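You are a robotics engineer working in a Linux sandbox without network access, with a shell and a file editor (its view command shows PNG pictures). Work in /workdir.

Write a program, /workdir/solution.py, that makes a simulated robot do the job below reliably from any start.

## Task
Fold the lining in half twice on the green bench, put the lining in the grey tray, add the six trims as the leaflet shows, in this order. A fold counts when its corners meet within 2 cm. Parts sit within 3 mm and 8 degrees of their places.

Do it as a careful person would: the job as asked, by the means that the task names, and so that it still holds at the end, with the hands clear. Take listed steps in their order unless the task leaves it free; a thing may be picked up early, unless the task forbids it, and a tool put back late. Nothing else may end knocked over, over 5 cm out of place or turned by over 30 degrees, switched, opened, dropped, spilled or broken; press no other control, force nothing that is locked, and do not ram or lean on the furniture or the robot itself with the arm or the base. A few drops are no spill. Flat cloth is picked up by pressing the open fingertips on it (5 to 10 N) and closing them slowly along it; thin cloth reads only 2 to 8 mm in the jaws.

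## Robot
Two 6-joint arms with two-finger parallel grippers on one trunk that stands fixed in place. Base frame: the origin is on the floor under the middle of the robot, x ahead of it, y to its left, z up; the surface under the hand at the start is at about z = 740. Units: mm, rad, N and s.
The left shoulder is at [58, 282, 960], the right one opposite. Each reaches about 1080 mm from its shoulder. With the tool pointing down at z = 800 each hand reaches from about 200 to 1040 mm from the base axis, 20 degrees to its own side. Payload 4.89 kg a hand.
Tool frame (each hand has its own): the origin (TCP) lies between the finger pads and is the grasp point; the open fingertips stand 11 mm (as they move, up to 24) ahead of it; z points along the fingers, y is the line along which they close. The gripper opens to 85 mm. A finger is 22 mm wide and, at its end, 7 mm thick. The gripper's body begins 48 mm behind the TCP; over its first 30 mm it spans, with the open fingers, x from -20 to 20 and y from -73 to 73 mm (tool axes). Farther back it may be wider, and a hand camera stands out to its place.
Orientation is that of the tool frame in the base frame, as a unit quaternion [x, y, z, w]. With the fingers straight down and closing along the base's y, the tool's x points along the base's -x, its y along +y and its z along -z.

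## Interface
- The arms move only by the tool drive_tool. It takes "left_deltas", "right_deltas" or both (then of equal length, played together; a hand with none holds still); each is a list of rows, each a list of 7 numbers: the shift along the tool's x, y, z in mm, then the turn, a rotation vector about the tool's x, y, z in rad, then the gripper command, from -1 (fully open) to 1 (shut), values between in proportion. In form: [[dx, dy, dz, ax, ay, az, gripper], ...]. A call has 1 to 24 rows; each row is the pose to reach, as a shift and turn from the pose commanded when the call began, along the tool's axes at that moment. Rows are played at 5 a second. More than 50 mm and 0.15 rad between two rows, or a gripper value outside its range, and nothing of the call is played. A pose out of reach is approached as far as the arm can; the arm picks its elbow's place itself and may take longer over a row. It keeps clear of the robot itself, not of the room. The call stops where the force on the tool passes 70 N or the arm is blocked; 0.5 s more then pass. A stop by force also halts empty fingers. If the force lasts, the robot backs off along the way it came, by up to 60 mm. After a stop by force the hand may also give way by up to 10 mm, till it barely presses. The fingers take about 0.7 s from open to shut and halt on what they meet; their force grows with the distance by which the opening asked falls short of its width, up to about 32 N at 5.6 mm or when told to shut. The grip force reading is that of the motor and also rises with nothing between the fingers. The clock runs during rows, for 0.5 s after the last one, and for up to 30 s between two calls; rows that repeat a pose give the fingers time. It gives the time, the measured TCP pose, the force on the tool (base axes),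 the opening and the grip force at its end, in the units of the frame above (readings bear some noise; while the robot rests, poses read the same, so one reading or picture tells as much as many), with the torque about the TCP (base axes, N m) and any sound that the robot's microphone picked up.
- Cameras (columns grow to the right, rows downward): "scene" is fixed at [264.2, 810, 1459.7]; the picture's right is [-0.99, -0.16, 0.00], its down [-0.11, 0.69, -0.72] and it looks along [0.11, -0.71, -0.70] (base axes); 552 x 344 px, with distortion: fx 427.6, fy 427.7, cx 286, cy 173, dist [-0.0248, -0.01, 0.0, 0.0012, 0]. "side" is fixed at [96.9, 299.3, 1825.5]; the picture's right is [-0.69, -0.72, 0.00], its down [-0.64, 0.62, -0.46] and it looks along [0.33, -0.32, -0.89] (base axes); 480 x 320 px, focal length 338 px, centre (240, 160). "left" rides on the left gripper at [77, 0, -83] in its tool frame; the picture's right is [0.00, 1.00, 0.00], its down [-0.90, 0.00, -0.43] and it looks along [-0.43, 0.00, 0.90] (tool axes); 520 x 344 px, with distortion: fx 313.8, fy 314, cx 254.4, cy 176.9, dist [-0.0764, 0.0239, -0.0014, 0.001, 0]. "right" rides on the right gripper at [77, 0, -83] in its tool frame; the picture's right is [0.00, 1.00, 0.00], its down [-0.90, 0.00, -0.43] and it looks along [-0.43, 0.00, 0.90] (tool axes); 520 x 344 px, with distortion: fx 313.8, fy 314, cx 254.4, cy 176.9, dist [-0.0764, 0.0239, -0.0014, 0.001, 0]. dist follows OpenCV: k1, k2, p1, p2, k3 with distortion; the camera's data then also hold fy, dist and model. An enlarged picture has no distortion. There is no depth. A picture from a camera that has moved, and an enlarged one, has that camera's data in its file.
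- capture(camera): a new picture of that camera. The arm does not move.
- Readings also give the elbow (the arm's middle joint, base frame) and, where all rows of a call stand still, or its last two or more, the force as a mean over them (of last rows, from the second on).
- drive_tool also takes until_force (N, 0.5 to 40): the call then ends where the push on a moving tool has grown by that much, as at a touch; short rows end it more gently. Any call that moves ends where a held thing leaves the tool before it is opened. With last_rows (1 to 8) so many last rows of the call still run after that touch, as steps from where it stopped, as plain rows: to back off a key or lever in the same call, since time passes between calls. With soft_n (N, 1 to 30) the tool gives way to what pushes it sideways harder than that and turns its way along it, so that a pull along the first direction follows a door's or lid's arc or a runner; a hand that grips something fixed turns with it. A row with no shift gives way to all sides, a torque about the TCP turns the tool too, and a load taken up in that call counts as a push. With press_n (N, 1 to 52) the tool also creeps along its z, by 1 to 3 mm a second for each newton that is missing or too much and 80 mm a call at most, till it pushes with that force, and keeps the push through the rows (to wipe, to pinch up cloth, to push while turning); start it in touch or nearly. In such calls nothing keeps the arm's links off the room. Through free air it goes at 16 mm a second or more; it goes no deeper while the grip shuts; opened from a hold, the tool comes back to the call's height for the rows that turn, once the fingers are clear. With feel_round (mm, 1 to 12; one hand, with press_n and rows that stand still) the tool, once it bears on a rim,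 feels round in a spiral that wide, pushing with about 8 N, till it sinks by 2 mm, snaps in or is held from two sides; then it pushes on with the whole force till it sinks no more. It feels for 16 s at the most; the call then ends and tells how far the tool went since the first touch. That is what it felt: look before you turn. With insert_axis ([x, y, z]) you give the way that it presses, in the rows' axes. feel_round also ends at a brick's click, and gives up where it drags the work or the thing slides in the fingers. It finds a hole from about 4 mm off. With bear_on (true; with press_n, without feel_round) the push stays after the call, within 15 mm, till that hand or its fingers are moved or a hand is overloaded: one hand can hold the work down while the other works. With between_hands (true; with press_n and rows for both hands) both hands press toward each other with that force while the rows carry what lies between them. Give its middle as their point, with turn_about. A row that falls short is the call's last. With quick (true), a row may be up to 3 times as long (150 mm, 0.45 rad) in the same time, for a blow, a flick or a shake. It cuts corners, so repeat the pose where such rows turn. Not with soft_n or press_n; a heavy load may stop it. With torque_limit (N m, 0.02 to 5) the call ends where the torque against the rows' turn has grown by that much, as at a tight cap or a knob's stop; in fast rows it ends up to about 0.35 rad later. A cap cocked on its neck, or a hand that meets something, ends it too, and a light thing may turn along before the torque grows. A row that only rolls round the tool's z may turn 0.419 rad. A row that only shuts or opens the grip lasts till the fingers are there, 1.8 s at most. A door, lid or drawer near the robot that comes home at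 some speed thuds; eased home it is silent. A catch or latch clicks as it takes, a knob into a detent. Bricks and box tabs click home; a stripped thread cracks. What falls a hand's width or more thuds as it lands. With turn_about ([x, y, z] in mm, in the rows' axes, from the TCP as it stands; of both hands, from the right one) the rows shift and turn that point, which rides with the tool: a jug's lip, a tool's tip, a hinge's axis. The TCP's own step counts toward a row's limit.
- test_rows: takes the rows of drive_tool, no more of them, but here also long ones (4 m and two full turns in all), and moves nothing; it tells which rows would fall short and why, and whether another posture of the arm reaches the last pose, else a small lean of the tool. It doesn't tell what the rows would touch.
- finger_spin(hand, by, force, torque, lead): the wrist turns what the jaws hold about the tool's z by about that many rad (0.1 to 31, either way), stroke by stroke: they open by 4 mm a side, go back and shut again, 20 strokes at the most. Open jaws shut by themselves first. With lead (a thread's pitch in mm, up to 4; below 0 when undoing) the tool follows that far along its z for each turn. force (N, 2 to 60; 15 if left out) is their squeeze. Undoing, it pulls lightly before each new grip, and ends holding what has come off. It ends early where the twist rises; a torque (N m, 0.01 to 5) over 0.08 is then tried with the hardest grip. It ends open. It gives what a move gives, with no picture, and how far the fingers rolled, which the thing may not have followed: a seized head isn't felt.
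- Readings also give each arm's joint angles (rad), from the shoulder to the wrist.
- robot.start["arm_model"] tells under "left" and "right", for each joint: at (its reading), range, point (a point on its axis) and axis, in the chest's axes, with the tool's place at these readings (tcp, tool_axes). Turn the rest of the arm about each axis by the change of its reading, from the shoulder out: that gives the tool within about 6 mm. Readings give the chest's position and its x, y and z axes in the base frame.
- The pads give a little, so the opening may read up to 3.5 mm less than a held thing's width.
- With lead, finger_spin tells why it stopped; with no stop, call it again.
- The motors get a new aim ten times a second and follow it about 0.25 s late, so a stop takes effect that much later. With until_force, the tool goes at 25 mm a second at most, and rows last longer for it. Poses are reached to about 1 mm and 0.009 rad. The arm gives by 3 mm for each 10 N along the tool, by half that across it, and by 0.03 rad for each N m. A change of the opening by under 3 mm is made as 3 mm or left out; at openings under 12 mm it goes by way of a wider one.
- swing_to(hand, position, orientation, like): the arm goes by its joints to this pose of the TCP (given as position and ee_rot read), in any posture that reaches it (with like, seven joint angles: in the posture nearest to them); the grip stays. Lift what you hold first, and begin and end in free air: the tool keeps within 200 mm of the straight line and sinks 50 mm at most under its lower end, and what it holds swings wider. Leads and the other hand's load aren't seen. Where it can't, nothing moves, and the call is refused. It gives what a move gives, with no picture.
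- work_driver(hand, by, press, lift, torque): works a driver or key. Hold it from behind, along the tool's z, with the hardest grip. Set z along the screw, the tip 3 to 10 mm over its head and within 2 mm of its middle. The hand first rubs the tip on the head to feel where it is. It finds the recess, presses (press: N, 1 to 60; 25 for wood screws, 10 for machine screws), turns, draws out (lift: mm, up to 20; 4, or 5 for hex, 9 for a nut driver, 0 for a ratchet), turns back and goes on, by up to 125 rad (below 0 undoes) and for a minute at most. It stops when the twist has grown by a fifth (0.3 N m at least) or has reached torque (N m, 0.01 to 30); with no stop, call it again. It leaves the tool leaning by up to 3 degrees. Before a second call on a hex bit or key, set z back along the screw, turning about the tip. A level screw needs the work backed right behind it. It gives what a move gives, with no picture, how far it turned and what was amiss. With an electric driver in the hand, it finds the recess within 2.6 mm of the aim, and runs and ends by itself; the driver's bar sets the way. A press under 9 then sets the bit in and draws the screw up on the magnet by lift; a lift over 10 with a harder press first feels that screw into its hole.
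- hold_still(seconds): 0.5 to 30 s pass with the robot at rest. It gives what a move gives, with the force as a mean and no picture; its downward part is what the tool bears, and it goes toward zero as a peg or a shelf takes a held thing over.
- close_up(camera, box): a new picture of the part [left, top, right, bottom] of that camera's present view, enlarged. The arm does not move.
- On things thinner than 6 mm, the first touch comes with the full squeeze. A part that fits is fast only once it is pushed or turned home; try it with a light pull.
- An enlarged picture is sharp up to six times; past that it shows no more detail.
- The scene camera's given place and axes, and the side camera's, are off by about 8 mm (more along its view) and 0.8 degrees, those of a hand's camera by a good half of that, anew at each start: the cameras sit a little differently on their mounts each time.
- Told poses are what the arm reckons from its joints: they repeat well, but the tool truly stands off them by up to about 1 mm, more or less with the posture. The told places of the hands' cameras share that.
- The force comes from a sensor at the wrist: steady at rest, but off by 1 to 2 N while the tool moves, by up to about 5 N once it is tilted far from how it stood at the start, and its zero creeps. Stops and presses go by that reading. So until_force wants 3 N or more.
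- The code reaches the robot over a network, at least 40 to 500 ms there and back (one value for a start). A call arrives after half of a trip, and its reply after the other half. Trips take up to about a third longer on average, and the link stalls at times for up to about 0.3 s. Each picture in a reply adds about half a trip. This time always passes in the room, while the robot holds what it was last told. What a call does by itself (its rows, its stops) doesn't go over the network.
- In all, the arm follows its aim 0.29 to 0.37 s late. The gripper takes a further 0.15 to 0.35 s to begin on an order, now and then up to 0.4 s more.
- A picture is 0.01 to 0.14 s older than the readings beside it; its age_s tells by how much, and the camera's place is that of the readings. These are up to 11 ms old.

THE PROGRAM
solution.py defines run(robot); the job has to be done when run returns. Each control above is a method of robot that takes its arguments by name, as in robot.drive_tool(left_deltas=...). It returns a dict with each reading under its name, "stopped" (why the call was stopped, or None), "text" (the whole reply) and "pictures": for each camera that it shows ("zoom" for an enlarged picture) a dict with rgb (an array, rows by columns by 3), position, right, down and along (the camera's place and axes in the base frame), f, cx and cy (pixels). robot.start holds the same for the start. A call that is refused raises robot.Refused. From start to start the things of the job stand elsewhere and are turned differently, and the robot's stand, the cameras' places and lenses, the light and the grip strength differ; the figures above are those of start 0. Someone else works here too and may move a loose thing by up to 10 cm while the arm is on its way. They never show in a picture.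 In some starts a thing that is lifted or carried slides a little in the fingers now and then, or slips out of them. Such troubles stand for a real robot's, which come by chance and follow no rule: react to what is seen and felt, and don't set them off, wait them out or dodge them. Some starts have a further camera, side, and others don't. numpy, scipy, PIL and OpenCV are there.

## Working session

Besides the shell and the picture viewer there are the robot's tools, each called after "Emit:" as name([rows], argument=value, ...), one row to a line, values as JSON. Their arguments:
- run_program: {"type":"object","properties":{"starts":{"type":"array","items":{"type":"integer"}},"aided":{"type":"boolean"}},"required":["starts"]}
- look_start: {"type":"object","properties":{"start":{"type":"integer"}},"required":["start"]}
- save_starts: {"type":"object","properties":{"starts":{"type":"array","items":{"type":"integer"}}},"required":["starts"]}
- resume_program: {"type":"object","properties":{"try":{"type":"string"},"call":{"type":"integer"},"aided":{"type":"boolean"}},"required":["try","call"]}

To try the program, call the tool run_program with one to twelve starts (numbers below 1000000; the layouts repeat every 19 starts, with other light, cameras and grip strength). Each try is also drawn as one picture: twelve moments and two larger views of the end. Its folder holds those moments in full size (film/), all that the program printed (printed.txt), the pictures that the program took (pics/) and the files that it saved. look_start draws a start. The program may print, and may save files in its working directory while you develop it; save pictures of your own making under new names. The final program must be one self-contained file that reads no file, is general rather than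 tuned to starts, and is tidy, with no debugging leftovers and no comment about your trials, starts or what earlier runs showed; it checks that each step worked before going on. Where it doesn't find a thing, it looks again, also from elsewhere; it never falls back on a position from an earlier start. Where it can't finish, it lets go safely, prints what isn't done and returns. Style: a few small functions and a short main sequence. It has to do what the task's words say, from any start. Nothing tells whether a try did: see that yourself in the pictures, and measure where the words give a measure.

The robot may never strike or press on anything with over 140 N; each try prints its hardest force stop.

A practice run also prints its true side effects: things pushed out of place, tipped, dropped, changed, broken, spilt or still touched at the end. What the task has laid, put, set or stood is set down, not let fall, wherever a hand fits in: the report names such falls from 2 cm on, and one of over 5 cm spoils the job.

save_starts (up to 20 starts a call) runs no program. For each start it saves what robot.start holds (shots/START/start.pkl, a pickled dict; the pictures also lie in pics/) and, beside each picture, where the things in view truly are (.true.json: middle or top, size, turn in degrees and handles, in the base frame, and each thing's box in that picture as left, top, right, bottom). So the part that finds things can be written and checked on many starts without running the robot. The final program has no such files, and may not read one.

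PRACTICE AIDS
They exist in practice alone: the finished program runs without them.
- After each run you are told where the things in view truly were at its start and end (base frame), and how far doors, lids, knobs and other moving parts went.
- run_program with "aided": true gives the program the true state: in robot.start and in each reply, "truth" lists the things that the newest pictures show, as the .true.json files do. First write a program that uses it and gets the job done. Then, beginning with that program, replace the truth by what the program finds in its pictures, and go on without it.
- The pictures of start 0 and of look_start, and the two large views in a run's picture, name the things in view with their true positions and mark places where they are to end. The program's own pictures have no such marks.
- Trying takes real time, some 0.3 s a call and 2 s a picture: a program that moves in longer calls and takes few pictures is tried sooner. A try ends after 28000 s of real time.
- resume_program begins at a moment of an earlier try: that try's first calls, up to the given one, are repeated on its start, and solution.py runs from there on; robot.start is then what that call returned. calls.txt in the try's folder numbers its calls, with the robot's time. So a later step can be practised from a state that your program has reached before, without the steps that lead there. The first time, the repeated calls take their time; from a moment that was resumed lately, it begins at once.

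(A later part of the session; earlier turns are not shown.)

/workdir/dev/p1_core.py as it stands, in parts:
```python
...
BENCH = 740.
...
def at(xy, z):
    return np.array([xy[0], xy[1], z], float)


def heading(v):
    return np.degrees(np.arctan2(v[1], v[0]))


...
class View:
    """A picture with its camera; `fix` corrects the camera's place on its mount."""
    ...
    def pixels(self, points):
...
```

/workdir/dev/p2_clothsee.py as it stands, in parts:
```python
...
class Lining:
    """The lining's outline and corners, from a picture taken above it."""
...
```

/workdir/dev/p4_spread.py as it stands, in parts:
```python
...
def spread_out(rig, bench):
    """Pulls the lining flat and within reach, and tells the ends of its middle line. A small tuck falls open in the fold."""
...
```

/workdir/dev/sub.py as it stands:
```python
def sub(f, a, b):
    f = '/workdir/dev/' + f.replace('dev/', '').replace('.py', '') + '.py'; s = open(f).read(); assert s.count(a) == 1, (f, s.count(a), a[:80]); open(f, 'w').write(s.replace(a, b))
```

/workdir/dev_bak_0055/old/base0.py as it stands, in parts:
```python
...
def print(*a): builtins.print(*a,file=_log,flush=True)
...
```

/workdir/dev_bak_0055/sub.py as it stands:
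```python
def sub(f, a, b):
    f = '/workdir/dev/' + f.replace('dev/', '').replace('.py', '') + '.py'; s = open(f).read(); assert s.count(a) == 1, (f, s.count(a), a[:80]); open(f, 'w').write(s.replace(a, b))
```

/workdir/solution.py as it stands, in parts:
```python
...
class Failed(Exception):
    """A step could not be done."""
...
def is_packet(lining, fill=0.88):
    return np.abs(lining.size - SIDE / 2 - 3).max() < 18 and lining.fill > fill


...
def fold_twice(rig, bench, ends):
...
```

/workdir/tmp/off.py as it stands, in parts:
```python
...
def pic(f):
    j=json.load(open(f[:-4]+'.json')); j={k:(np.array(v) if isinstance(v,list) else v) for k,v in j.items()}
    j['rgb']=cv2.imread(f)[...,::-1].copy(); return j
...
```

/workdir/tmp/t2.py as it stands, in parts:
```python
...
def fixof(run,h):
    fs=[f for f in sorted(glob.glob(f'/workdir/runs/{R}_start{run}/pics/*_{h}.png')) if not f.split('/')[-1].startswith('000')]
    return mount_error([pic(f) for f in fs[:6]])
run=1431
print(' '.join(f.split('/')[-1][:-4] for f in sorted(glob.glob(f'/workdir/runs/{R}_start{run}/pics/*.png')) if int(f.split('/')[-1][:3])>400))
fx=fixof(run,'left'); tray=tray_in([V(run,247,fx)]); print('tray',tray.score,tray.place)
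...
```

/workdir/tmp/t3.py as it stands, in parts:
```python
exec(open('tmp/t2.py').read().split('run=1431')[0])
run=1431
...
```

View /workdir/tmp/a.png

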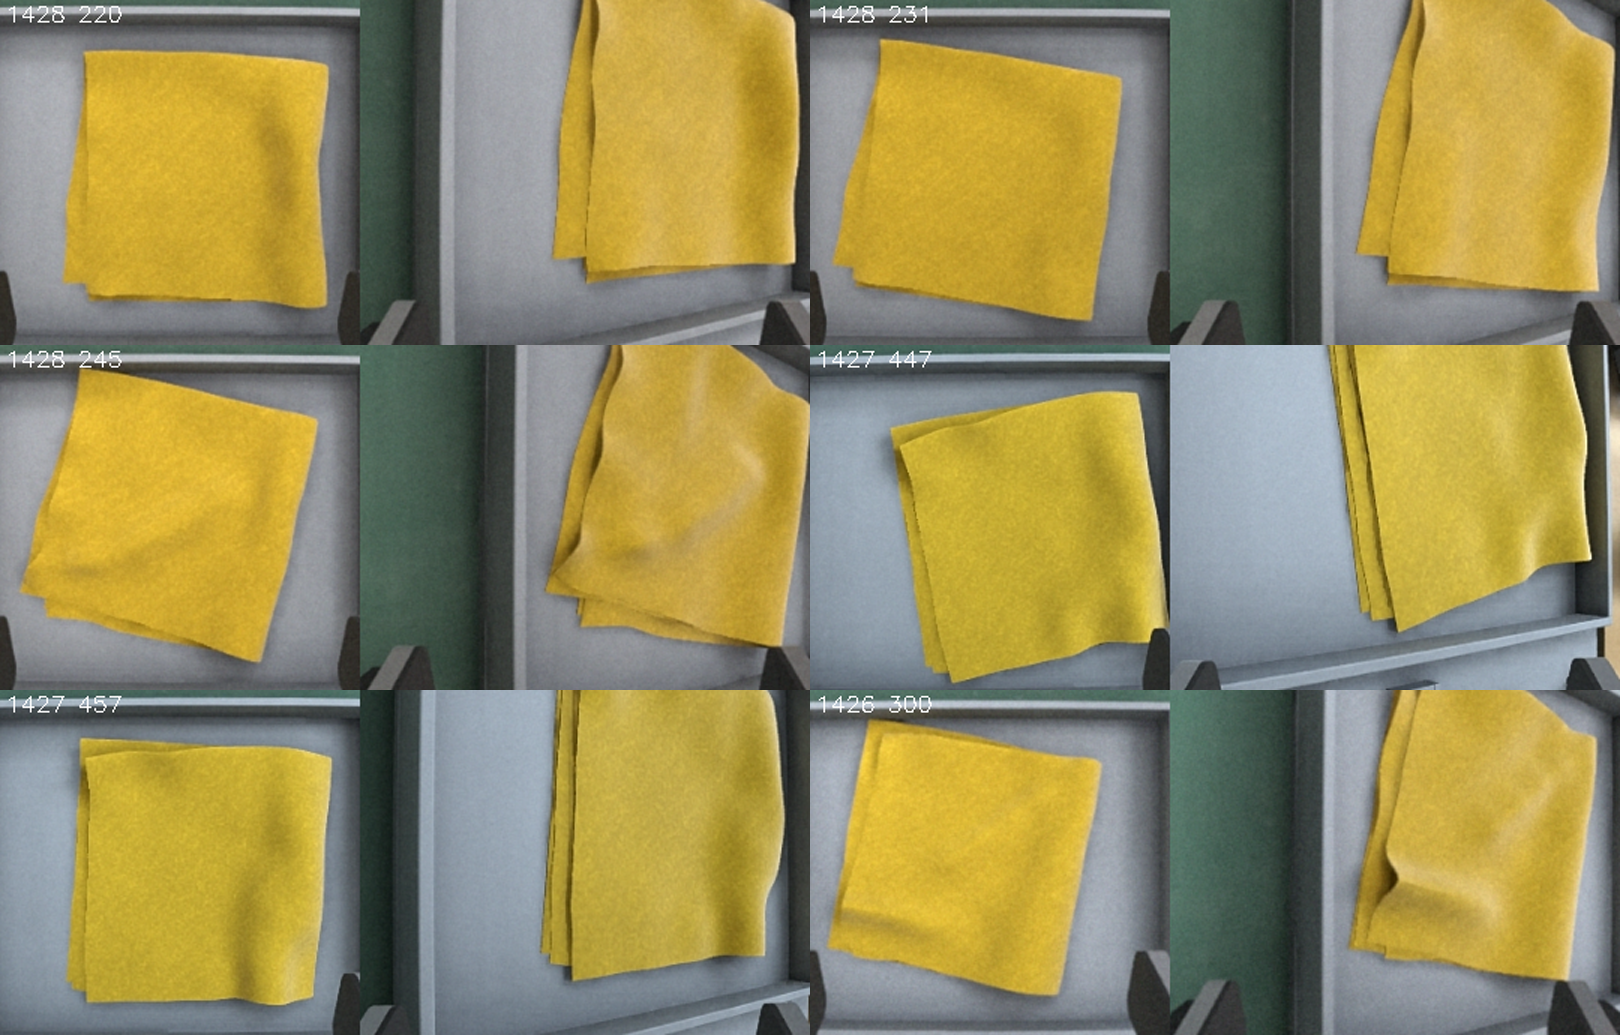

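```bash
cd /workdir; cat > tmp/t5.py <<'EOF'
exec(open('tmp/t2.py').read().split('run=1431')[0])
ims=[]
for R,runs in (('102',range(1412,1424)),('103',range(1424,1436))):
  for run in runs:
    fs=sorted(glob.glob(f'/workdir/runs/{R}_start{run}/pics/*.png'))
    names=[f.split('/')[-1][:-4] for f in fs]
    zs=[k for k,n in enumerate(names) if 'zoom' in n]
    if not zs: continue
    k=max(i for i in range(zs[0]) if 'right' in names[i])
    v=View(pic(fs[k]),fixof(run,'right')); p=Lining(v)
    own=(p.outline-p.middle)@np.c_[p.ahead,p.across]
    c=[own[np.argmax(own@d)] for d in ((1,-1),(1,1),(-1,1),(-1,-1))]
    print(run,names[k],'size',p.size.round(),'rot',round(heading(p.ahead)),'mid',p.middle.round(),'fill',round(p.area/np.prod(p.size),3),'extra',round(np.prod(p.size)-p.area), 'diag',round(np.linalg.norm(c[0]-c[2])),round(np.linalg.norm(c[1]-c[3])),flush=True)
    u=v.pixels(at(p.middle,BENCH)).astype(int).ravel()
    im=cv2.getRectSubPix(np.ascontiguousarray(v.rgb[...,::-1]),(200,200),(float(u[0]),float(u[1]))); im=cv2.resize(im,(300,300),interpolation=cv2.INTER_CUBIC); cv2.putText(im,str(run),(3,14),0,0.5,(255,255,255),1); ims.append(im)
while len(ims)%6: ims.append(ims[0]*0)
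cv2.imwrite('tmp/a.png',np.vstack([np.hstack(ims[i:i+6]) for i in range(0,len(ims),6)]))
EOF
python3 tmp/t5.py; sed -n '1,/^def put_in_tray/p' dev/p5_fold.py; grep -n "def is_packet" -A6 dev/*.py | grep "^dev/p"
```

```text
1412 221_right size [161. 160.] rot 11 mid [ 398. -165.] fill 0.988 extra 314 diag 217 218
1413 216_right size [169. 162.] rot 12 mid [ 392. -182.] fill 0.965 extra 951 diag 214 223
1414 209_right size [161. 162.] rot 14 mid [ 396. -134.] fill 0.985 extra 387 diag 219 219
1415 211_right size [161. 163.] rot 10 mid [407. -96.] fill 0.977 extra 598 diag 222 218
1416 187_right size [160. 162.] rot 10 mid [ 401. -129.] fill 0.987 extra 332 diag 221 217
1417 269_right size [161. 163.] rot 13 mid [ 398. -131.] fill 0.987 extra 346 diag 220 219
1418 379_right size [161. 162.] rot 9 mid [ 400. -132.] fill 0.966 extra 879 diag 221 210
1419 213_right size [161. 165.] rot 16 mid [ 397. -131.] fill 0.973 extra 724 diag 216 211
1420 283_right size [161. 162.] rot 14 mid [ 402. -131.] fill 0.987 extra 349 diag 221 218
1421 185_right size [163. 160.] rot 12 mid [ 398. -133.] fill 0.984 extra 413 diag 219 219
1422 195_right size [162. 161.] rot 12 mid [ 402. -133.] fill 0.992 extra 201 diag 221 219
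1423 244_right size [162. 165.] rot 9 mid [ 404. -132.] fill 0.963 extra 982 diag 220 217
1424 214_right size [160. 162.] rot 9 mid [ 399. -138.] fill 0.99 extra 254 diag 222 218
1425 227_right size [162. 161.] rot 12 mid [ 399. -131.] fill 0.986 extra 355 diag 218 221
1426 250_right size [161. 161.] rot 9 mid [ 425. -154.] fill 0.99 extra 269 diag 218 221
1427 421_right size [164. 163.] rot 13 mid [ 401. -132.] fill 0.975 extra 664 diag 221 221
1428 194_right size [168. 162.] rot 12 mid [ 392. -215.] fill 0.952 extra 1311 diag 212 220
1429 227_right size [162. 163.] rot 11 mid [ 403. -130.] fill 0.983 extra 458 diag 219 218
1430 215_right size [161. 162.] rot 9 mid [ 411. -133.] fill 0.988 extra 316 diag 220 220
1431 242_right size [162. 162.] rot 9 mid [ 399. -184.] fill 0.986 extra 355 diag 220 220
1432 215_right size [161. 163.] rot 10 mid [ 394. -189.] fill 0.982 extra 475 diag 219 219
1433 235_right size [162. 163.] rot 13 mid [ 396. -143.] fill 0.977 extra 596 diag 218 218
1434 209_right size [160. 162.] rot 13 mid [401. -93.] fill 0.993 extra 188 diag 219 219
1435 194_right size [161. 162.] rot 11 mid [ 403. -141.] fill 0.986 extra 359 diag 221 218


# ---------------------------------------------------------------- folding the lining

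def first_fold(rig, bench, ends):
    """Lifts the lining by the ends of its middle line and drapes it towards the robot; tells where the crease ends."""
    pinch_middle(rig, ends)
    half = np.linalg.norm(ends['left'] - ends['right']) / 2
    crease = np.array([max(370, bench.site[0] - 115), bench.site[1]])

    def poses(hand, *way):
        return [off_body(hand, at(crease + [x, SIGN[hand] * (half - INSET)], BENCH + height),
                         turn(Y, -trail * (hand == 'right')) @ tool(-90 * SIGN[hand])) for x, height, trail in way]

    rig.move({hand: [(rig.place(hand) + 155 * Z, None), *poses(hand, (215, 148, 0))] for hand in HANDS}, step=15)
    rig.wait(1.5)
    holding(rig, HANDS)
    note('hang')
    rig.move({hand: poses(hand, (135, 118, 3), (40, 32, 10), (0, 8, 10)) for hand in HANDS}, step=20)
    end = rig.tips('left')[:2]
    rig.grip(HANDS, 8, 14, 24, 24, 24)
    rig.move({hand: [(rig.place(hand) - rig.axes(hand)[:, 2] * 45, None)] for hand in HANDS}, step=8)
    return end


def is_strip(lining):
    return np.abs(lining.size - [SIDE / 2 + 3, SIDE + 4]).max() < 9 and lining.fill > 0.94


def raise_end(rig, end):
    """The right hand takes the standing crease at its left end and lifts it; tells where the two corners stand out."""
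    rig.opening['right'] = 44
    rig.move({'right': [by_tips(at(end, BENCH + height), tool(90)) for height in (150, 30)]})
    rig.go('right', *by_tips(at(end, BENCH + 5), tool(90)), step=8)
    rig.grip(['right'], *np.linspace(44, 0, 8)[1:], 0, 0, 0)
    if rig.gap('right') < 0.8:
        rig.shift(['right'], 25 * Z)
        pinch(rig, {'right': (end - [4, 0], tool(90))}, 38., -1)
    lift = [by_tips(at(end, BENCH) + [68 * k * k, -58 * k * k, 134 * k],
                    turn(Y, -20 * k) @ turn(X, 32 * k) @ tool(90)) for k in (1 / 3, 2 / 3, 1)]
    for attempt in range(3):
        rig.move({'right': lift[1::-1] + lift[1:] if attempt else lift}, step=10)
        holding(rig, ['right'])
        corner, parted = sight_corners(rig)
        if parted < 18:
            break
    return corner


def sight_corners(rig):
    """Where the raised corners are, seen from two sides, and how far they have parted."""
    top = rig.tips('right') - INSET * rig.axes('right')[:, 0]
    guess = top + 135 * rig.axes('right')[:, 2]
    rig.opening['left'] = 60
    rig.go('left', guess + [0, 150, 190], tool(45, -25))
    places, rays, parted = [], [], 0
    for aside in (-15, 115):
        rig.go('left', guess + [aside, 75, 125], tool(90, -42))
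        rig.wait()
        view = rig.look('left')
        tips = hanging_tips(view, guess)
        places, rays = places + [view.place], rays + [unit(tips.mean(0))]
        parted = max(parted, np.linalg.norm(np.ptp(tips, axis=0)) * np.linalg.norm(guess - view.place))
    corner, miss = meeting(places, rays)
    note('corner', corner, round(miss), round(parted), top)
    if miss > 12 or abs(np.linalg.norm(corner - top) - 140) > 25:
        raise Failed('the corners of the lining were not found')
    return corner, parted


def take_corners(rig, corner):
    """The left hand takes both layers beside the raised corners."""
    top = rig.tips('right') - INSET * rig.axes('right')[:, 0]
    pointing = tool(-100, 60)[:, 2]

    def grasp(back):
        down = unit(corner - top)
        up = -unit(down - pointing * (down @ pointing))
        return by_tips(corner - 30 * down + pointing * (20 - back), np.c_[up, np.cross(pointing, up), pointing])

    rig.go('left', *grasp(45), step=30)
    rig.go('left', *grasp(0), step=8)
    rig.grip(['left'], *np.linspace(60, 0, 10)[1:], 0, 0, 0)
    holding(rig, HANDS)
    note('held', rig)


def sight_tail(rig, guess):
    """The outer corner of the strip's end that lies on the bench, and the direction of that end."""
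    rig.wait()
    seen = Lining(rig.look('left'), BENCH + 3)
    corner = min(seen.corners(), key=lambda c: np.linalg.norm(c.place - guess)) if seen.area else None
    if corner is None or np.linalg.norm(corner.place - guess) > 45:
        raise Failed('the other end of the lining was not seen')
    edges = [unit(corner.place - seen.outline[(corner.index + k) % len(seen.outline)]) for k in (-70, 70)]
    return corner.place, max(edges, key=lambda edge: edge[0])


def second_fold(rig, bench, strip):
    """Draws the strip towards the tray by its held end, and lays this end on the other."""
    width = np.linalg.norm(rig.tips('left') - rig.tips('right')) - 3

    def tips(xy, height, over, trail, ahead=X[:2], slack=0):
        """Both hands' fingertips and axes; `over` is how far the end has been turned over, in degrees."""
        square = turn(Z, heading(ahead))
        return {'left': (at(xy, BENCH + height), square @ turn(Y, 11) @ turn(X, trail) @ tool()),
                'right': (at(xy - ahead * (width - slack), BENCH + height + 2),
                          square @ turn(Y, np.interp(over, [135, 170], [-18, -10])) @ tool(90 - over))}

    def carry(*stages):
        rig.move({hand: [by_tips(*stage[hand]) for stage in stages] for hand in HANDS}, step=12)
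        holding(rig, HANDS)

    def goal():
        """Where the left fingertips let go: a wider hold is nearer to the corners, and a slanting tail swings back."""
        spare, slant = np.clip(width - 111, -8, 8), heading(ahead)
        return corner + ahead * (spare + 0.3 * slant - 34) + leftward(ahead) * (0.8 * spare + 0.25 * slant + 24.5)

    tail = np.array([strip.edge(strip.middle, strip.ahead)[0], np.clip(-200, *bench.site[1] + [-40, 20])])
    x = tail[0] - 30
    start = {hand: (rig.tips(hand), rig.axes(hand)) for hand in HANDS}
    level = tips(np.array([x, start['right'][0][1] + 20]), 115, 55, -30)
    stages = []
    for k in np.linspace(0.2, 1, 5):
        mixed = {hand: start[hand][0] * (1 - k) + level[hand][0] * k for hand in HANDS}
        mixed['left'] = mixed['right'] + unit(mixed['left'] - mixed['right']) * width
        stages.append({hand: (mixed[hand], blend(start[hand][1], level[hand][1], k)) for hand in HANDS})
    carry(*stages, tips(np.array([x, tail[1] + 170]), 150, 70, -15), tips(np.array([x, tail[1] + 150]), 185, 85, -2))
    corner, ahead = sight_tail(rig, tail)
    trail = next(t for t in range(30, -1, -3) if t < 3 or np.linalg.norm(
        wrist('left', *by_tips(*tips(corner - [30, -21], 12, 180, t, ahead)['left']))[0][:2] - SHOULDER['left']) < REACH)
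    for leg, stages in enumerate(([(130, 140, 100, 0.2, 0), (65, 100, 135, 0.5, 0.5), (35, 62, 155, 0.8, 1)],
                                  [(12, 38, 172, 1, 1), (0, 12, 180, 1, 1)])):
        if leg:
            corner, ahead = sight_tail(rig, corner)
        back = leftward(ahead)
        note('tail', corner, heading(ahead), width, np.array([30., 21.]), trail)
        carry(*[tips(goal() + back * short, height, over, trail * share, ahead, 9 * slack)
                for short, height, over, share, slack in stages])
    note('down', rig)
    rig.grip(['right'], 8, 14, 20, 20, 20)
    out = -unit(rig.axes('right')[:, 2] + 0.2 * at(ahead, 0))
    rig.shift(['right'], 45 * out, step=6)
    rig.shift(['right'], 60 * Z)
    rig.go('right', *off_body('right', rig.tips('right') + [-75, 0, 50], rig.axes('right')))
    rig.shift(['right'], 120 * Z)
    rig.grip(['left'], 8, 14, 20, 20, 20)
    rig.move({'left': [by_tips(*tips(goal() - back * way, height, 180, trail * share, ahead)['left'])
                       for way, height, share in ((25, 20, 1), (45, 25, 0.5))]}, step=5)
    rig.shift(['left'], 40 * Z, step=10)
    rig.move({'left': [(rig.place('left') + [20, 30, 80], None), (rig.place('left') + [40, 300, 200], tool())]})
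    return corner + (back - ahead) * SIDE / 4


def is_packet(lining, fill=0.88):
    return np.abs(lining.size - SIDE / 2 - 3).max() < 18 and lining.fill > fill


def clear_of_tray(rig, packet, tray):
    """Draws the packet away from the tray until a finger fits between its spine and the wall; tells how it lies then."""
    back = tray.axes[:2, 1]
    for _ in range(3):
        gap = (tray.point([0, -125, 0])[:2] - packet.edge(packet.middle, packet.across)) @ back
        if gap > 26:
            return packet
        park(rig, 'left')
        start = packet.middle - 45 * packet.across
        slide(rig, start, start - (48 - gap) * back)
        packet = find_lining(rig, packet.middle)
        park(rig, 'right')
    raise Failed('the lining lies too near to the tray to be taken')


def put_in_tray(rig, packet, home, back):
dev/p5_fold.py:155:def is_packet(lining, fill=0.88):
dev/p5_fold.py-156-    return np.abs(lining.size - SIDE / 2 - 3).max() < 18 and lining.fill > fill
dev/p5_fold.py-157-
dev/p5_fold.py-158-
dev/p5_fold.py-159-def clear_of_tray(rig, packet, tray):
dev/p5_fold.py-160-    """Draws the packet away from the tray until a finger fits between its spine and the wall; tells how it lies then."""
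dev/p5_fold.py-161-    back = tray.axes[:2, 1]
```

View /workdir/tmp/a.png

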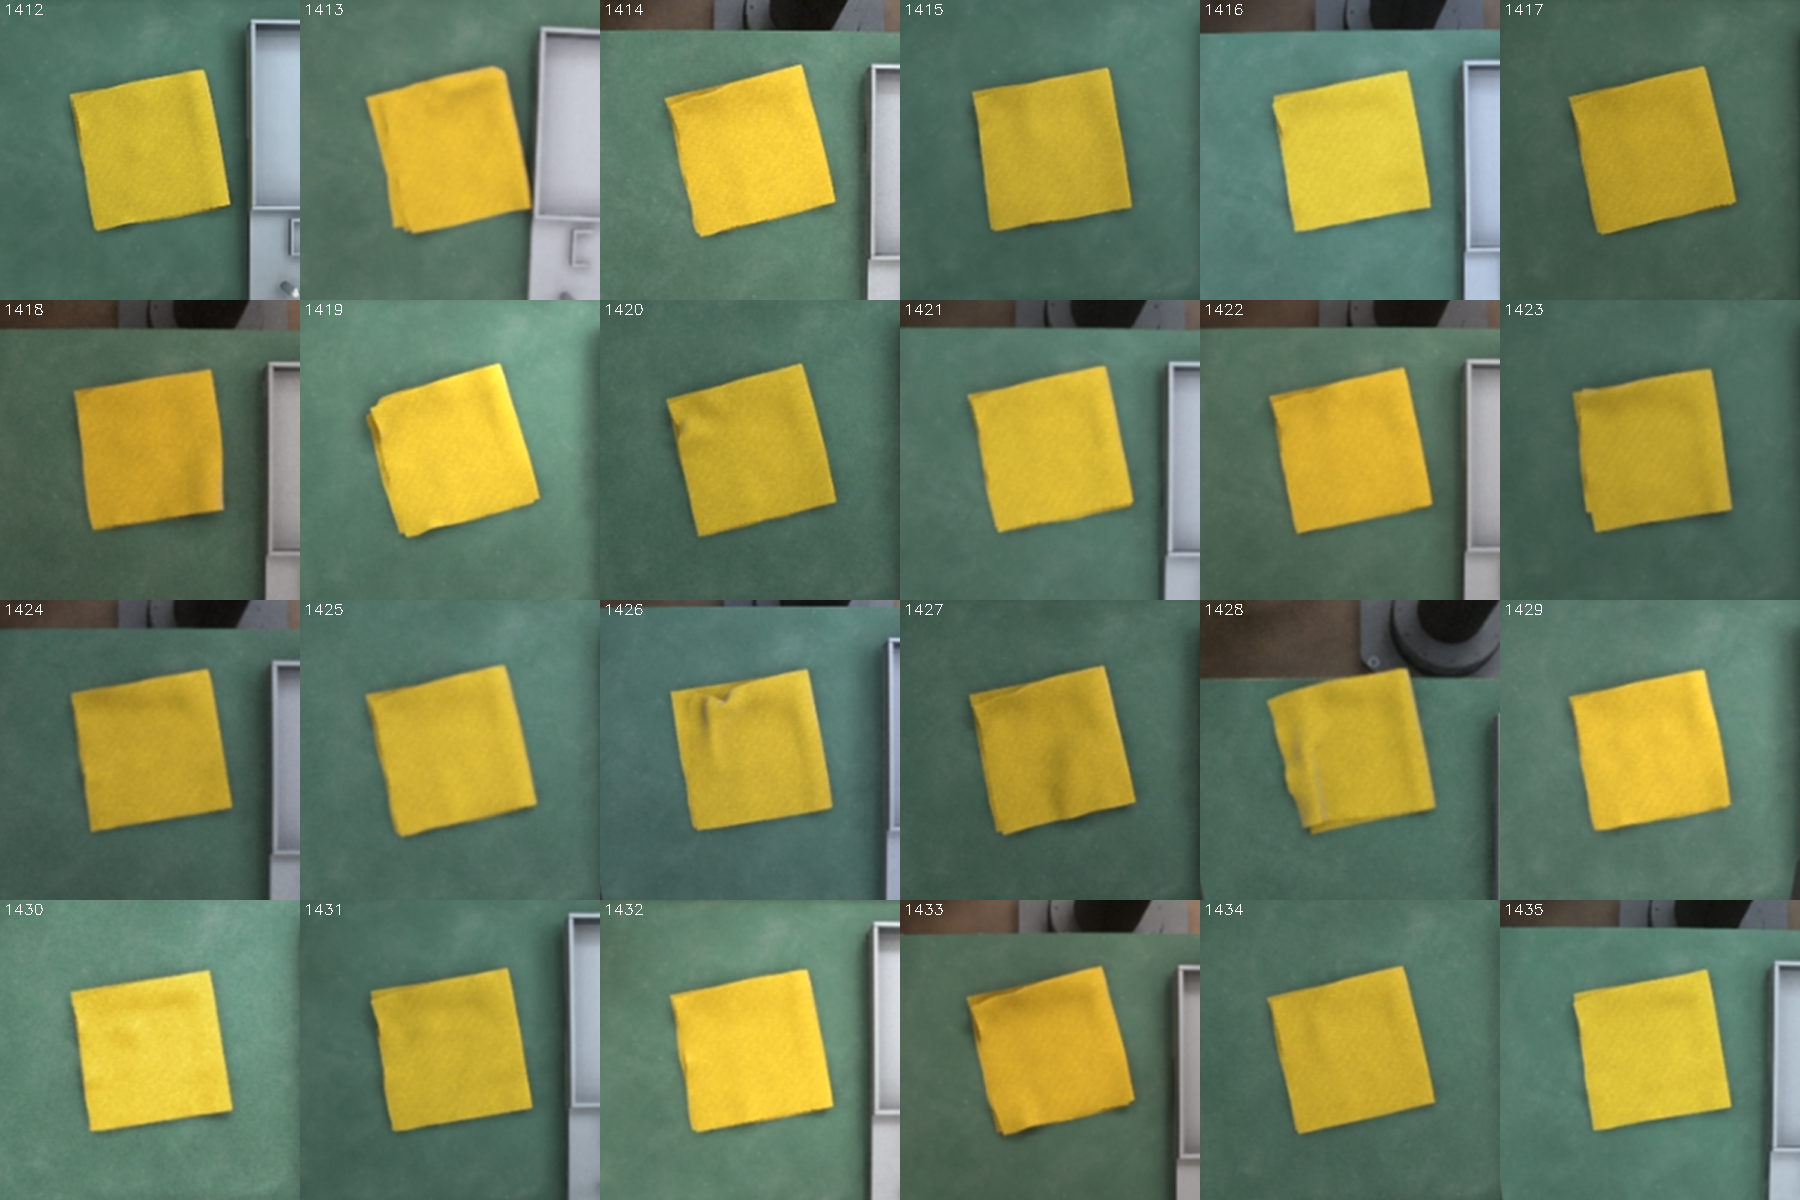

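```bash
cd /workdir; cat > tmp/ed.py <<'EOF'
from sub import sub
sub('p8_main','def fold_twice(rig, bench, ends):','def fold_twice(rig, bench, ends, fill):')
sub('p8_main','''    if not is_packet(packet):
        raise Failed('the second''','''    if not is_packet(packet, fill):
        raise Failed('the second''')
sub('p8_main','''beginning afresh once after a mishap; tells how it lies then."""''','''beginning afresh once if it is not neat; tells how it lies then."""''')
sub('p8_main','        return fold_twice(rig, bench, ends)\n','        return fold_twice(rig, bench, ends, 0.965)\n')
sub('p8_main','    return fold_twice(rig, bench, spread_out(rig, bench))','    return fold_twice(rig, bench, spread_out(rig, bench), 0.88)')
sub('p5_fold','def is_packet(lining, fill=0.88):','def is_packet(lining, fill):')
sub('p8_main','''        if np.linalg.norm(miss) < allowed or (remedy is stroke and taut):''','''        if np.linalg.norm(miss * [1.6, 1]) < allowed or (remedy is stroke and taut):     # along the spine it reads short''')
EOF
PYTHONPATH=dev python3 tmp/ed.py; grep -n "is_packet" dev/p*.py; dev/tidy; awk 'length>130' solution.py; sed -n '188,200p' runs/103_start1428/calls.txt | cut -c1-150; cat dev/p4_spread.py; grep -n "^def put_down" -A14 dev/p*.py
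```

```text
dev/p5_fold.py:155:def is_packet(lining, fill):
dev/p8_main.py:12:    if not is_packet(packet, fill):
dev/p8_main.py:34:        if packet.area and is_packet(packet, 0.8):
checked 1562 lines DUPLICATES set()
134:            self.shades[blur] = np.log(cv2.GaussianBlur(self.rgb.astype(np.float32), (0, 0), blur) + 10)
410:        self.shade = np.log(soft[..., :2].sum(-1) + 1)
1065:    red, green, blue = np.moveaxis(np.log((cv2.GaussianBlur(rgb, (0, 0), 1.) + 4.) / (grey + 4)), -1, 0)
1561 solution.py
d6d119f85a2c7bc7f57ee67022766de7  solution.py
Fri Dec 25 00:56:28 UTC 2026
188 356.3 s capture
189 358.3 s drive_tool
190 359.9 s drive_tool
191 364.2 s drive_tool
192 365.6 s drive_tool
193 367.0 s drive_tool
194 368.1 s hold_still
195 368.1 s capture
196 370.4 s drive_tool
197 371.4 s hold_still
198 371.5 s capture
199 375.2 s drive_tool
200 376.6 s drive_tool


# ---------------------------------------------------------------- spreading the lining

SIGN = {'left': 1, 'right': -1}
INSET = 13.             # the lining is pinched this far from its edge


def slide(rig, start, end):
    """The right hand draws the cloth from `start` to `end` under its fingertips; briskly, as a long touch chatters."""
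    axes = max((off_body('right', at(xy, BENCH), tool())[1] for xy in (start, (start + end) / 2, end)), key=lambda a: a[2, 2])
    rig.opening['right'] = 0
    rig.move({'right': [by_tips(at(start, BENCH + height), axes) for height in (160, 40)]})
    rig.go('right', *by_tips(at(start, BENCH + 4 + 8 * abs(axes[2, 0])), axes), step=10)
    shares = [0] * 3 + [*np.linspace(0, 1, 2 + int(np.linalg.norm(end - start) / 13))]
    shifts = [at((end - start) * share, 0) for share in shares] + [at(end - start, 40)]
    rig.press({'right': [[*shift @ axes, 0, 0, 0, 0] for shift in shifts]}, 7)
    rig.shift(['right'], 40 * Z)


def opening_pull(bench, lining, pulled):
    """The start and end of the pull at a tip most likely to open the lining; tips near `pulled` have just had one."""
    options = []
    for corner in lining.corners():
        wanted = np.clip(260 - np.linalg.norm(corner.place - lining.centre), 50, 150) * (1.4 if lining.area < 55000 else 1)
        start = corner.place + (18 + wanted / 12) * unit(sum(corner.edges))
        fresh = 0.1 if min((np.linalg.norm(start - last) for last in pulled), default=99) < 45 else 1
        for swerve in range(-60, 61, 10):
            way = bearing(heading(unit(-sum(corner.edges)) + unit(corner.place - lining.centre)) + swerve)
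            roomy = 1 + np.clip((bench.spot - lining.centre) @ way / 300, -0.5, 0.5)
            worth = fresh * roomy * np.cos(np.radians(swerve)) / (1 + corner.doubt / 3)
            ends = start + np.arange(30, wanted + 1, 10)[:, None] * way
            options += [(-worth * np.linalg.norm(end - start), *start, *end) for end in ends[bench.allows(start, ends)]]
    if not options:
        raise Failed('no corner of the lining is within reach')
    return np.reshape(min(options)[1:], (2, 2))


def awkwardness(bench, middle, course, spare=0):
    """By how much the ends of the middle line lie outside the hands' easy reach, for a fold along `course`."""
    misses = [3 * (np.abs(course) - 50)]
    for hand, nearest in (('left', 300), ('right', 380)):
        xy = middle + SIGN[hand] * bearing(course + 90) * (SIDE / 2 - INSET)
        out = np.linalg.norm(xy - SHOULDER[hand], axis=-1)
        past_body = np.abs(xy @ leftward(SHOULDER[hand])) / out
        misses += [nearest - out, out - 850, 255 - past_body, 70 - bench.room(xy), bench.wall + 170 - xy[..., 1]]
    return np.maximum(np.add(misses, spare), 0).sum(0)


def tows(lining):
    """Pulls that the open lining follows like a trailer: their start, end and new middle (from its middle), and its turn."""
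    for own in [np.roll([way * 0.86, share], k) for way in (1, -1) for share in np.linspace(-0.86, 0.86, 5) for k in (0, 1)]:
        start, outline = np.c_[lining.ahead, lining.across] @ (own * lining.size / 2), lining.outline - lining.middle
        if cv2.pointPolygonTest(outline.astype(np.float32), start, True) < 14:
            continue
        radius = np.linalg.norm(start)
        for skew, length in product(range(-48, 49, 16), (30, 55, 85, 120, 170)):
            way = heading(start) - skew
            if ((outline - start) @ bearing(way)).max() < 45:
                fading = np.exp(-0.9 * (length - 8) * radius / (radius ** 2 + 122 ** 2))
                rest = 2 * np.degrees(np.arctan(np.tan(np.radians(skew / 2)) * fading))
                middle = start + (length - 8) * bearing(way) - radius * bearing(way + rest)
                yield [start, start + length * bearing(way), middle], rest - skew


def towing_pull(bench, lining, ahead):
    """The start and end of the first of the fewest pulls that bring the lining within reach for a fold along `ahead`."""
    moves, turns = map(np.array, zip(*tows(lining)))
    middle, angle, spent, first, best = lining.middle[None], np.zeros(1), np.zeros(1), None, (np.inf, None)
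    for _ in range(6):
        ways = middle[:, None, None] + turned(moves, angle[:, None, None])
        old, new = np.nonzero(bench.allows(ways[:, :, 0], ways[:, :, 1]) & (spent[:, None] + 12 < best[0]))
        if not len(old):
            break
        middle, angle, first = ways[old, new, 2], angle[old] + turns[new], ways[0, new, :2] if first is None else first[old]
        rim = middle[:, None] + turned(lining.outline[::50] - lining.middle, angle[:, None])
        spent = spent[old] + 12 + 2 * np.maximum(15 - bench.room(rim).min(1), 0)
        cost = spent + awkwardness(bench, middle, half_turn(heading(ahead) + angle), 15)
        best = min(best, (cost.min(), first[cost.argmin()].tolist()), key=lambda option: option[0])
        order = np.argsort(spent)
        kept = order[np.unique(np.round(np.c_[middle / 25, angle / 5])[order], axis=0, return_index=True)[1]]
        middle, angle, spent, first = middle[kept], angle[kept], spent[kept], first[kept]
    return opening_pull(bench, lining, []) if best[1] is None else np.array(best[1])


def folding_ways(lining):
    """The directions for the first fold, the better one first: there the twill makes the inner layer fall short and nest."""
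    ways = sorted((lining.ahead, lining.across), key=lambda way: -lining.twill(bearing(heading(way) + 45)))
    return [bearing(half_turn(heading(way))) for way in ways]


def middle_line(lining, ahead):
    """The ends of the middle line across `ahead`, each measured from a flat corner; None if the lining is too rumpled."""
    square = np.c_[ahead, leftward(ahead)]
    outline = (lining.outline - lining.middle) @ square
    half, ends = np.ptp(outline, axis=0) / 2, {}
    sharp = [(*(corner.place - lining.middle) @ square, 10 if corner.doubt > 1.2 else 20)
             for corner in lining.corners() if corner.doubt < 2.5]
    for hand in HANDS:
        marks = np.array([along for along, aside, skew in sharp
                          if SIGN[hand] * aside > half[1] - skew - 4 and abs(along) > half[0] - skew])
        edge = outline[(np.abs(outline[:, 0]) < 50) & (SIGN[hand] * outline[:, 1] > 0), 1]
        if np.abs(2 * half - SIDE - 2).max() > 8 or not len(marks) or np.abs(edge).min() < half[1] - 12:
            return None
        along = np.average(marks - np.sign(marks) * (SIDE / 2 - 1.5), weights=np.exp((np.abs(marks) - SIDE / 2) / 6))
        ends[hand] = lining.edge(lining.middle + along * ahead, SIGN[hand] * leftward(ahead))
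    return ends


def shake_out(rig, lining, ends, ahead):
    """Lifts the lining by the ends of its middle line and draws it off a tucked corner, which then falls open."""
    away = ahead * np.sign((lining.centre - lining.middle) @ ahead)
    pinch_middle(rig, ends)
    arc = [at(away * far, height) for far, height in ((30, 55), (90, 110), (100, 10))]
    rig.move({hand: [off_body(hand, rig.tips(hand) + way, rig.axes(hand)) for way in arc] for hand in HANDS}, step=15)
    put_down(rig)


def spread_out(rig, bench):
    """Pulls the lining flat and within reach, and tells the ends of its middle line. A small tuck falls open in the fold."""
    lining, pulled, idle, towed, shaken = find_lining(rig, bench.spot), [], 0, 0, 0
    for _ in range(50):
        ways = folding_ways(lining)
        tucked = idle > 4 and not middle_line(lining, ways[0]) and bool(middle_line(lining, ways[1]))
        ahead = ways[tucked]
        ends = middle_line(lining, ahead)
        ready = ends and awkwardness(bench, lining.middle, heading(ahead)) <= 3 * towed
        if ready and (not tucked or shaken > 1):
            return ends
        area, guess, towed = lining.area, lining.centre, towed + bool(ends)
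        try:
            if ready:
                idle, towed, shaken = 0, 0, shaken + 1
                shake_out(rig, lining, ends, ahead)
            else:
                tow = ends or (idle % 2 and lining.area > 0.6 * SIDE ** 2)
                start, end = towing_pull(bench, lining, ahead) if tow else opening_pull(bench, lining, pulled[-2:])
                slide(rig, start, end)
                pulled, guess = pulled + [end], guess + (end - start) / 2
        except Failed:
            bench.longest = max(bench.longest * 0.36, 45)
            put_down(rig)
        lining = find_lining(rig, guess)
        idle = 0 if lining.area > area + 2500 else idle + (not ends)
    raise Failed('the lining could not be spread flat')


# ---------------------------------------------------------------- taking cloth

def pinch(rig, poses, opening, drift=0., first=7, floor=BENCH):
    """Presses the open fingertips on the cloth and closes them slowly along it; a pose is (place, axes).

    With a drift of 1 or -1, one finger stays where it is and the other one goes all the way.
    """
    openings = [opening] * 6 + [*np.linspace(opening, 0, min(int(opening / 4) + 2, 16))[1:], 0, 0, 0]
    for force in (first, 10.5, 10.5):
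        rig.opening.update(dict.fromkeys(poses, opening))
        for heights, step in (((200, 30) if force == first else (30,), 48), ((3,), 8)):
            rig.move({hand: [by_tips(at(xy, floor + h), axes) for h in heights] for hand, (xy, axes) in poses.items()}, step=step)
        rig.press({hand: [[0, drift * (opening - now) / 2, 0, 0, 0, 0, now] for now in openings] for hand in poses}, force)
        rig.grip(poses, 0, 0)
        note('pressed')
        poses = {hand: pose for hand, pose in poses.items() if rig.gap(hand) < 0.8}
        if not poses:
            return
        rig.shift(poses, 25 * Z)
    raise Failed('the lining could not be pinched up')


def pinch_middle(rig, ends):
    across = unit(ends['left'] - ends['right'])
    pinch(rig, {hand: (end - SIGN[hand] * across * INSET, tool(heading(across) - 90 - 90 * SIGN[hand]))
                for hand, end in ends.items()}, 42.)


def holding(rig, hands):
    if min(rig.gap(hand) for hand in hands) < 0.8:
        raise Failed('the lining is not in the fingers')


def put_down(rig):
    """Lowers whatever cloth the hands still hold, lets go of it and draws the hands back."""
    shut = [hand for hand in HANDS if rig.opening[hand] < 15]
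    held = [hand for hand in shut if rig.gap(hand) > 0.8]
    drop = min((rig.tips(hand)[2] - BENCH - 15 for hand in held), default=0)
    with suppress(Failed):
        if drop > 80:
            rig.shift(held, -Z * (drop - 80), step=30)
        if drop > 3:
            rig.shift(held, -Z * min(drop, 80), until_force=5)
    with suppress(Failed):
        if shut:
            rig.grip(shut, 10, 20, 30, 30, 30)
    close = np.linalg.norm(rig.place('left') - rig.place('right')) < 260
    for hand, other in (HANDS, HANDS[::-1]):
        with suppress(Failed):
            if rig.place(hand)[2] < TRAVEL - 120:
                apart = unit((rig.place(hand) - rig.place(other)) * [1, 1, 0]) * 50 * close
                back = rig.place(hand) - 45 * rig.axes(hand)[:, 2]
                rig.move({hand: [(back, None), (back + apart + 50 * Z, None)]}, step=15)
dev/p4_spread.py:181:def put_down(rig):
dev/p4_spread.py-182-    """Lowers whatever cloth the hands still hold, lets go of it and draws the hands back."""
dev/p4_spread.py-183-    shut = [hand for hand in HANDS if rig.opening[hand] < 15]
dev/p4_spread.py-184-    held = [hand for hand in shut if rig.gap(hand) > 0.8]
dev/p4_spread.py-185-    drop = min((rig.tips(hand)[2] - BENCH - 15 for hand in held), default=0)
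dev/p4_spread.py-186-    with suppress(Failed):
dev/p4_spread.py-187-        if drop > 80:
dev/p4_spread.py-188-            rig.shift(held, -Z * (drop - 80), step=30)
dev/p4_spread.py-189-        if drop > 3:
dev/p4_spread.py-190-            rig.shift(held, -Z * min(drop, 80), until_force=5)
dev/p4_spread.py-191-    with suppress(Failed):
dev/p4_spread.py-192-        if shut:
dev/p4_spread.py-193-            rig.grip(shut, 10, 20, 30, 30, 30)
dev/p4_spread.py-194-    close = np.linalg.norm(rig.place('left') - rig.place('right')) < 260
dev/p4_spread.py-195-    for hand, other in (HANDS, HANDS[::-1]):
```

Emit:
resume_program(try="103_start1428", call=194)

```text
start 1428: the program ran to its end; ended at 581 s after 205 calls; force stops 0; side effects: none; picture: runs/104_start1428/film.png
truly, at the start (base frame, mm): lining middle [524.0, -470.0, 755.0], its own corners [[509.0, -512.0, 741.0], [434.0, -485.0, 744.0], [473.0, -320.0, 741.0], [630.0, -528.0, 741.0]], 36% lying open; green bench top [720.0, 25.0, 740.0], turned 90.0 degrees; grey tray top [460.0, 70.0, 746.0], turned -90.0 degrees; small webbing roll middle [608.0, 373.0, 760.0], turned -4.0 degrees; small thread cone middle [434.0, 339.0, 788.0], turned 68.0 degrees; zip tape roll middle [547.0, 258.0, 764.0], turned -88.0 degrees; wound bobbin middle [497.0, 314.0, 755.0], turned 154.0 degrees; wound bobbin middle [479.0, 265.0, 755.0], turned -88.0 degrees; strap buckle middle [361.0, 263.0, 753.0], turned -165.0 degrees; grey tray middle [520.0, 70.0, 774.0], turned -90.0 degrees; trims board middle [531.0, 292.0, 747.0], turned -88.0 degrees; tray leaflet middle [790.0, -110.0, 873.0], turned -90.0 degrees; roll of pouch cloth middle [954.0, -500.0, 782.0], turned -180.0 degrees
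truly, at the end (base frame, mm): lining middle [461.0, 68.0, 750.0], its own corners [[522.0, -13.0, 749.0], [513.0, -28.0, 747.0], [527.0, -12.0, 747.0], [521.0, -13.0, 747.0]], 26% lying open; green bench top [720.0, 25.0, 740.0], turned 90.0 degrees; grey tray top [460.0, 70.0, 746.0], turned -90.0 degrees; small webbing roll middle [608.0, 373.0, 760.0], turned -4.0 degrees; small thread cone middle [434.0, 339.0, 788.0], turned 68.0 degrees; zip tape roll middle [547.0, 258.0, 764.0], turned -88.0 degrees; wound bobbin middle [497.0, 314.0, 755.0], turned 154.0 degrees; wound bobbin middle [479.0, 265.0, 755.0], turned -88.0 degrees; strap buckle middle [361.0, 263.0, 753.0], turned -165.0 degrees; trims board middle [531.0, 292.0, 747.0], turned -88.0 degrees; grey tray middle [520.0, 70.0, 774.0], turned -90.0 degrees
Stopped, as the lining could not be spread flat. Not done: fold the lining, put it in the tray, add the webbing roll, add the thread cone, add the zip tape roll, add the bobbin, add the bobbin, add the buckle.
```

View /workdir/runs/104_start1428/film.png

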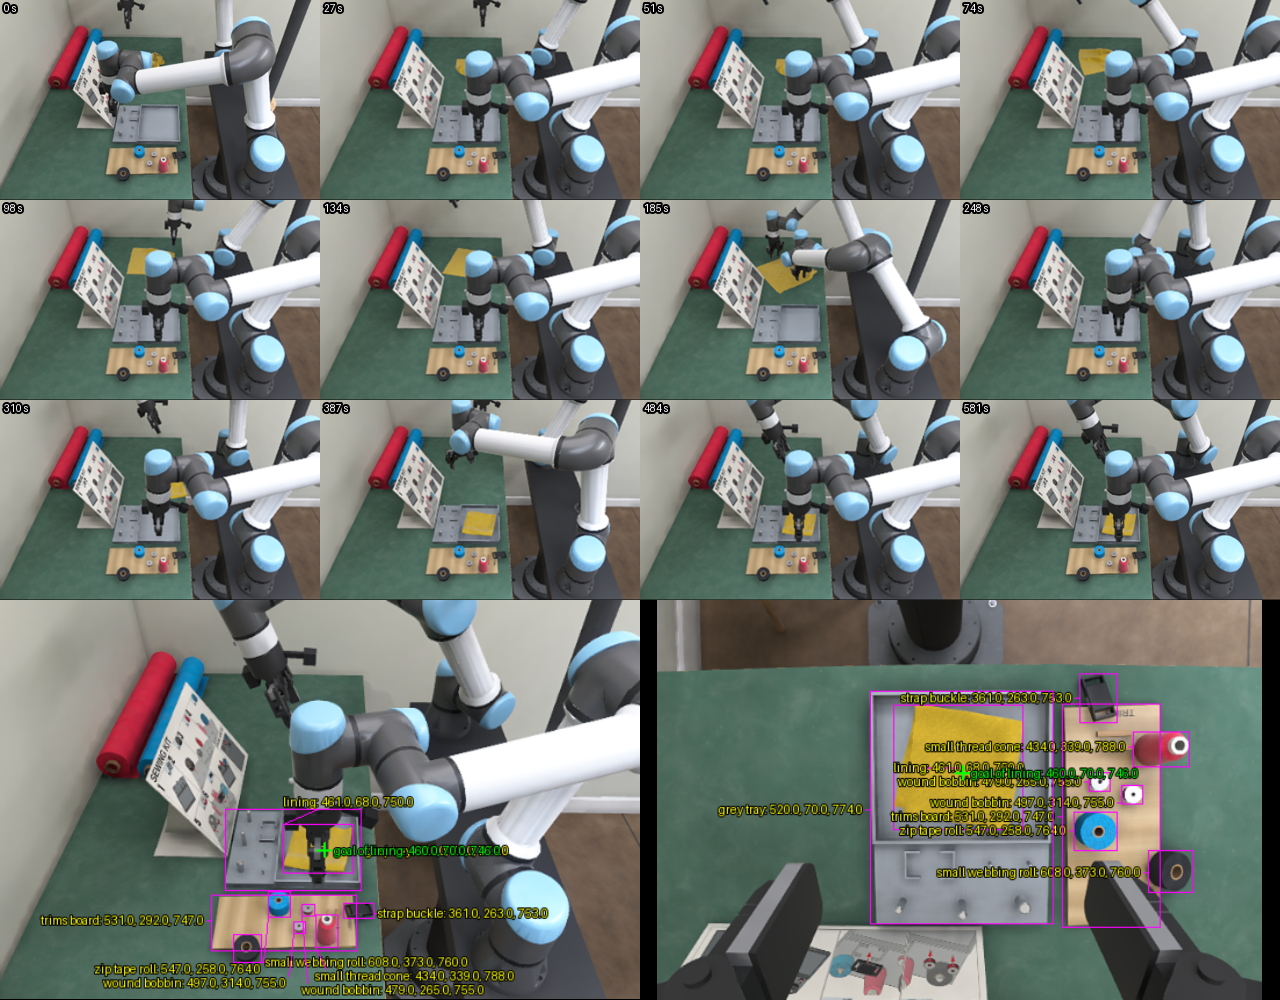

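```bash
cd /workdir; sed -n '1,12p;150,190p' runs/103_start1428/calls.txt | tr '\n' ';'; echo; wc -l runs/104_start1428/calls.txt; ls runs/104_start1428/pics/*.png | xargs -n1 basename | tr '\n' ' '; echo; ls runs/103_start1428/pics/*.png | xargs -n1 basename | tr '\n' ' '
```

```text
1 1.9 s drive_tool;2 3.5 s drive_tool;3 6.3 s drive_tool;4 7.4 s hold_still;5 7.4 s capture;6 8.7 s drive_tool;7 9.7 s hold_still;8 9.8 s capture;9 12.1 s drive_tool;10 13.1 s hold_still;11 13.2 s capture;12 15.4 s drive_tool;150 292.8 s drive_tool;151 293.8 s drive_tool;152 294.9 s drive_tool;153 296.1 s drive_tool;154 298.3 s drive_tool;155 301.0 s drive_tool;156 302.6 s drive_tool;157 305.1 s drive_tool;158 307.3 s drive_tool;159 309.7 s drive_tool;160 310.8 s hold_still;161 310.9 s capture;162 313.1 s drive_tool;163 314.9 s drive_tool;164 316.0 s hold_still;165 316.0 s capture;166 321.4 s drive_tool;167 322.4 s hold_still;168 322.5 s capture;169 322.6 s close_up;170 324.7 s drive_tool;171 325.7 s hold_still;172 325.8 s capture;173 325.9 s close_up;174 329.6 s drive_tool;175 331.0 s drive_tool;176 336.4 s drive_tool;177 337.4 s drive_tool;178 339.1 s drive_tool;179 344.5 s drive_tool;180 346.2 s drive_tool;181 348.6 s drive_tool;182 350.4 s drive_tool;183 351.9 s drive_tool;184 352.9 s hold_still;185 353.0 s capture;186 355.2 s drive_tool;187 356.3 s hold_still;188 356.3 s capture;189 358.3 s drive_tool;190 359.9 s drive_tool;
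399 runs/104_start1428/calls.txt
237_left.png 240_left.png 243_left.png 246_left.png 250_left.png 253_left.png 257_right.png 260_right.png 263_right.png 266_right.png 270_right.png 273_right.png 276_right.png 279_right.png 282_right.png 285_right.png 289_right.png 292_right.png 295_right.png 298_right.png 301_right.png 304_right.png 307_right.png 310_right.png 314_right.png 317_right.png 320_right.png 323_right.png 326_right.png 329_right.png 332_right.png 335_right.png 338_right.png 342_right.png 345_right.png 348_right.png 351_right.png 354_right.png 357_right.png 360_right.png 363_right.png 366_right.png 370_right.png 373_right.png 376_right.png 379_right.png 382_right.png 385_right.png 388_right.png 391_right.png 394_right.png 397_right.png 401_right.png 404_right.png 407_right.png 410_right.png 413_right.png 416_right.png 419_right.png 422_right.png 425_right.png 429_right.png 432_right.png 435_right.png 438_right.png 441_right.png 444_right.png 
000_left.png 000_right.png 000_scene.png 000_side.png 006_left.png 009_left.png 013_left.png 016_left.png 020_left.png 023_left.png 028_right.png 032_right.png 035_right.png 039_right.png 042_right.png 046_right.png 050_right.png 053_right.png 057_right.png 067_right.png 078_right.png 088_right.png 098_right.png 108_right.png 117_right.png 127_right.png 136_right.png 155_right.png 164_left.png 167_left.png 175_left.png 178_left.png 194_right.png 198_left.png 201_left.png 202_zoom.png 205_left.png 206_zoom.png 220_left.png 223_left.png 231_left.png 234_left.png 245_left.png 248_left.png 252_left.png 255_left.png 258_left.png 259_zoom.png 263_left.png 264_zoom.png 267_left.png 274_left.png 284_left.png 285_zoom.png 288_left.png 289_zoom.png 293_left.png 297_left.png 300_left.png 301_zoom.png 304_left.png 305_zoom.png 308_left.png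 316_left.png 324_left.png 325_zoom.png 328_left.png 329_zoom.png 333_left.png 336_left.png 339_left.png 340_zoom.png 343_left.png 344_zoom.png 347_left.png 354_left.png 358_left.png 361_left.png 362_zoom.png 365_left.png 366_zoom.png 369_left.png 376_left.png 386_left.png 387_zoom.png 390_left.png 391_zoom.png 395_left.png 398_left.png 401_left.png 402_zoom.png 405_left.png 406_zoom.png 410_left.png 417_left.png 426_left.png 427_zoom.png 430_left.png 431_zoom.png 436_left.png 439_left.png 442_left.png 443_zoom.png 446_left.png 447_zoom.png 450_left.png 457_left.png 468_left.png 469_zoom.png 472_left.png 473_zoom.png 477_left.png 480_left.png 483_left.png 484_zoom.png 487_left.png 488_zoom.png 492_left.png 499_left.png 510_left.png 511_zoom.png 514_left.png 515_zoom.png 
```

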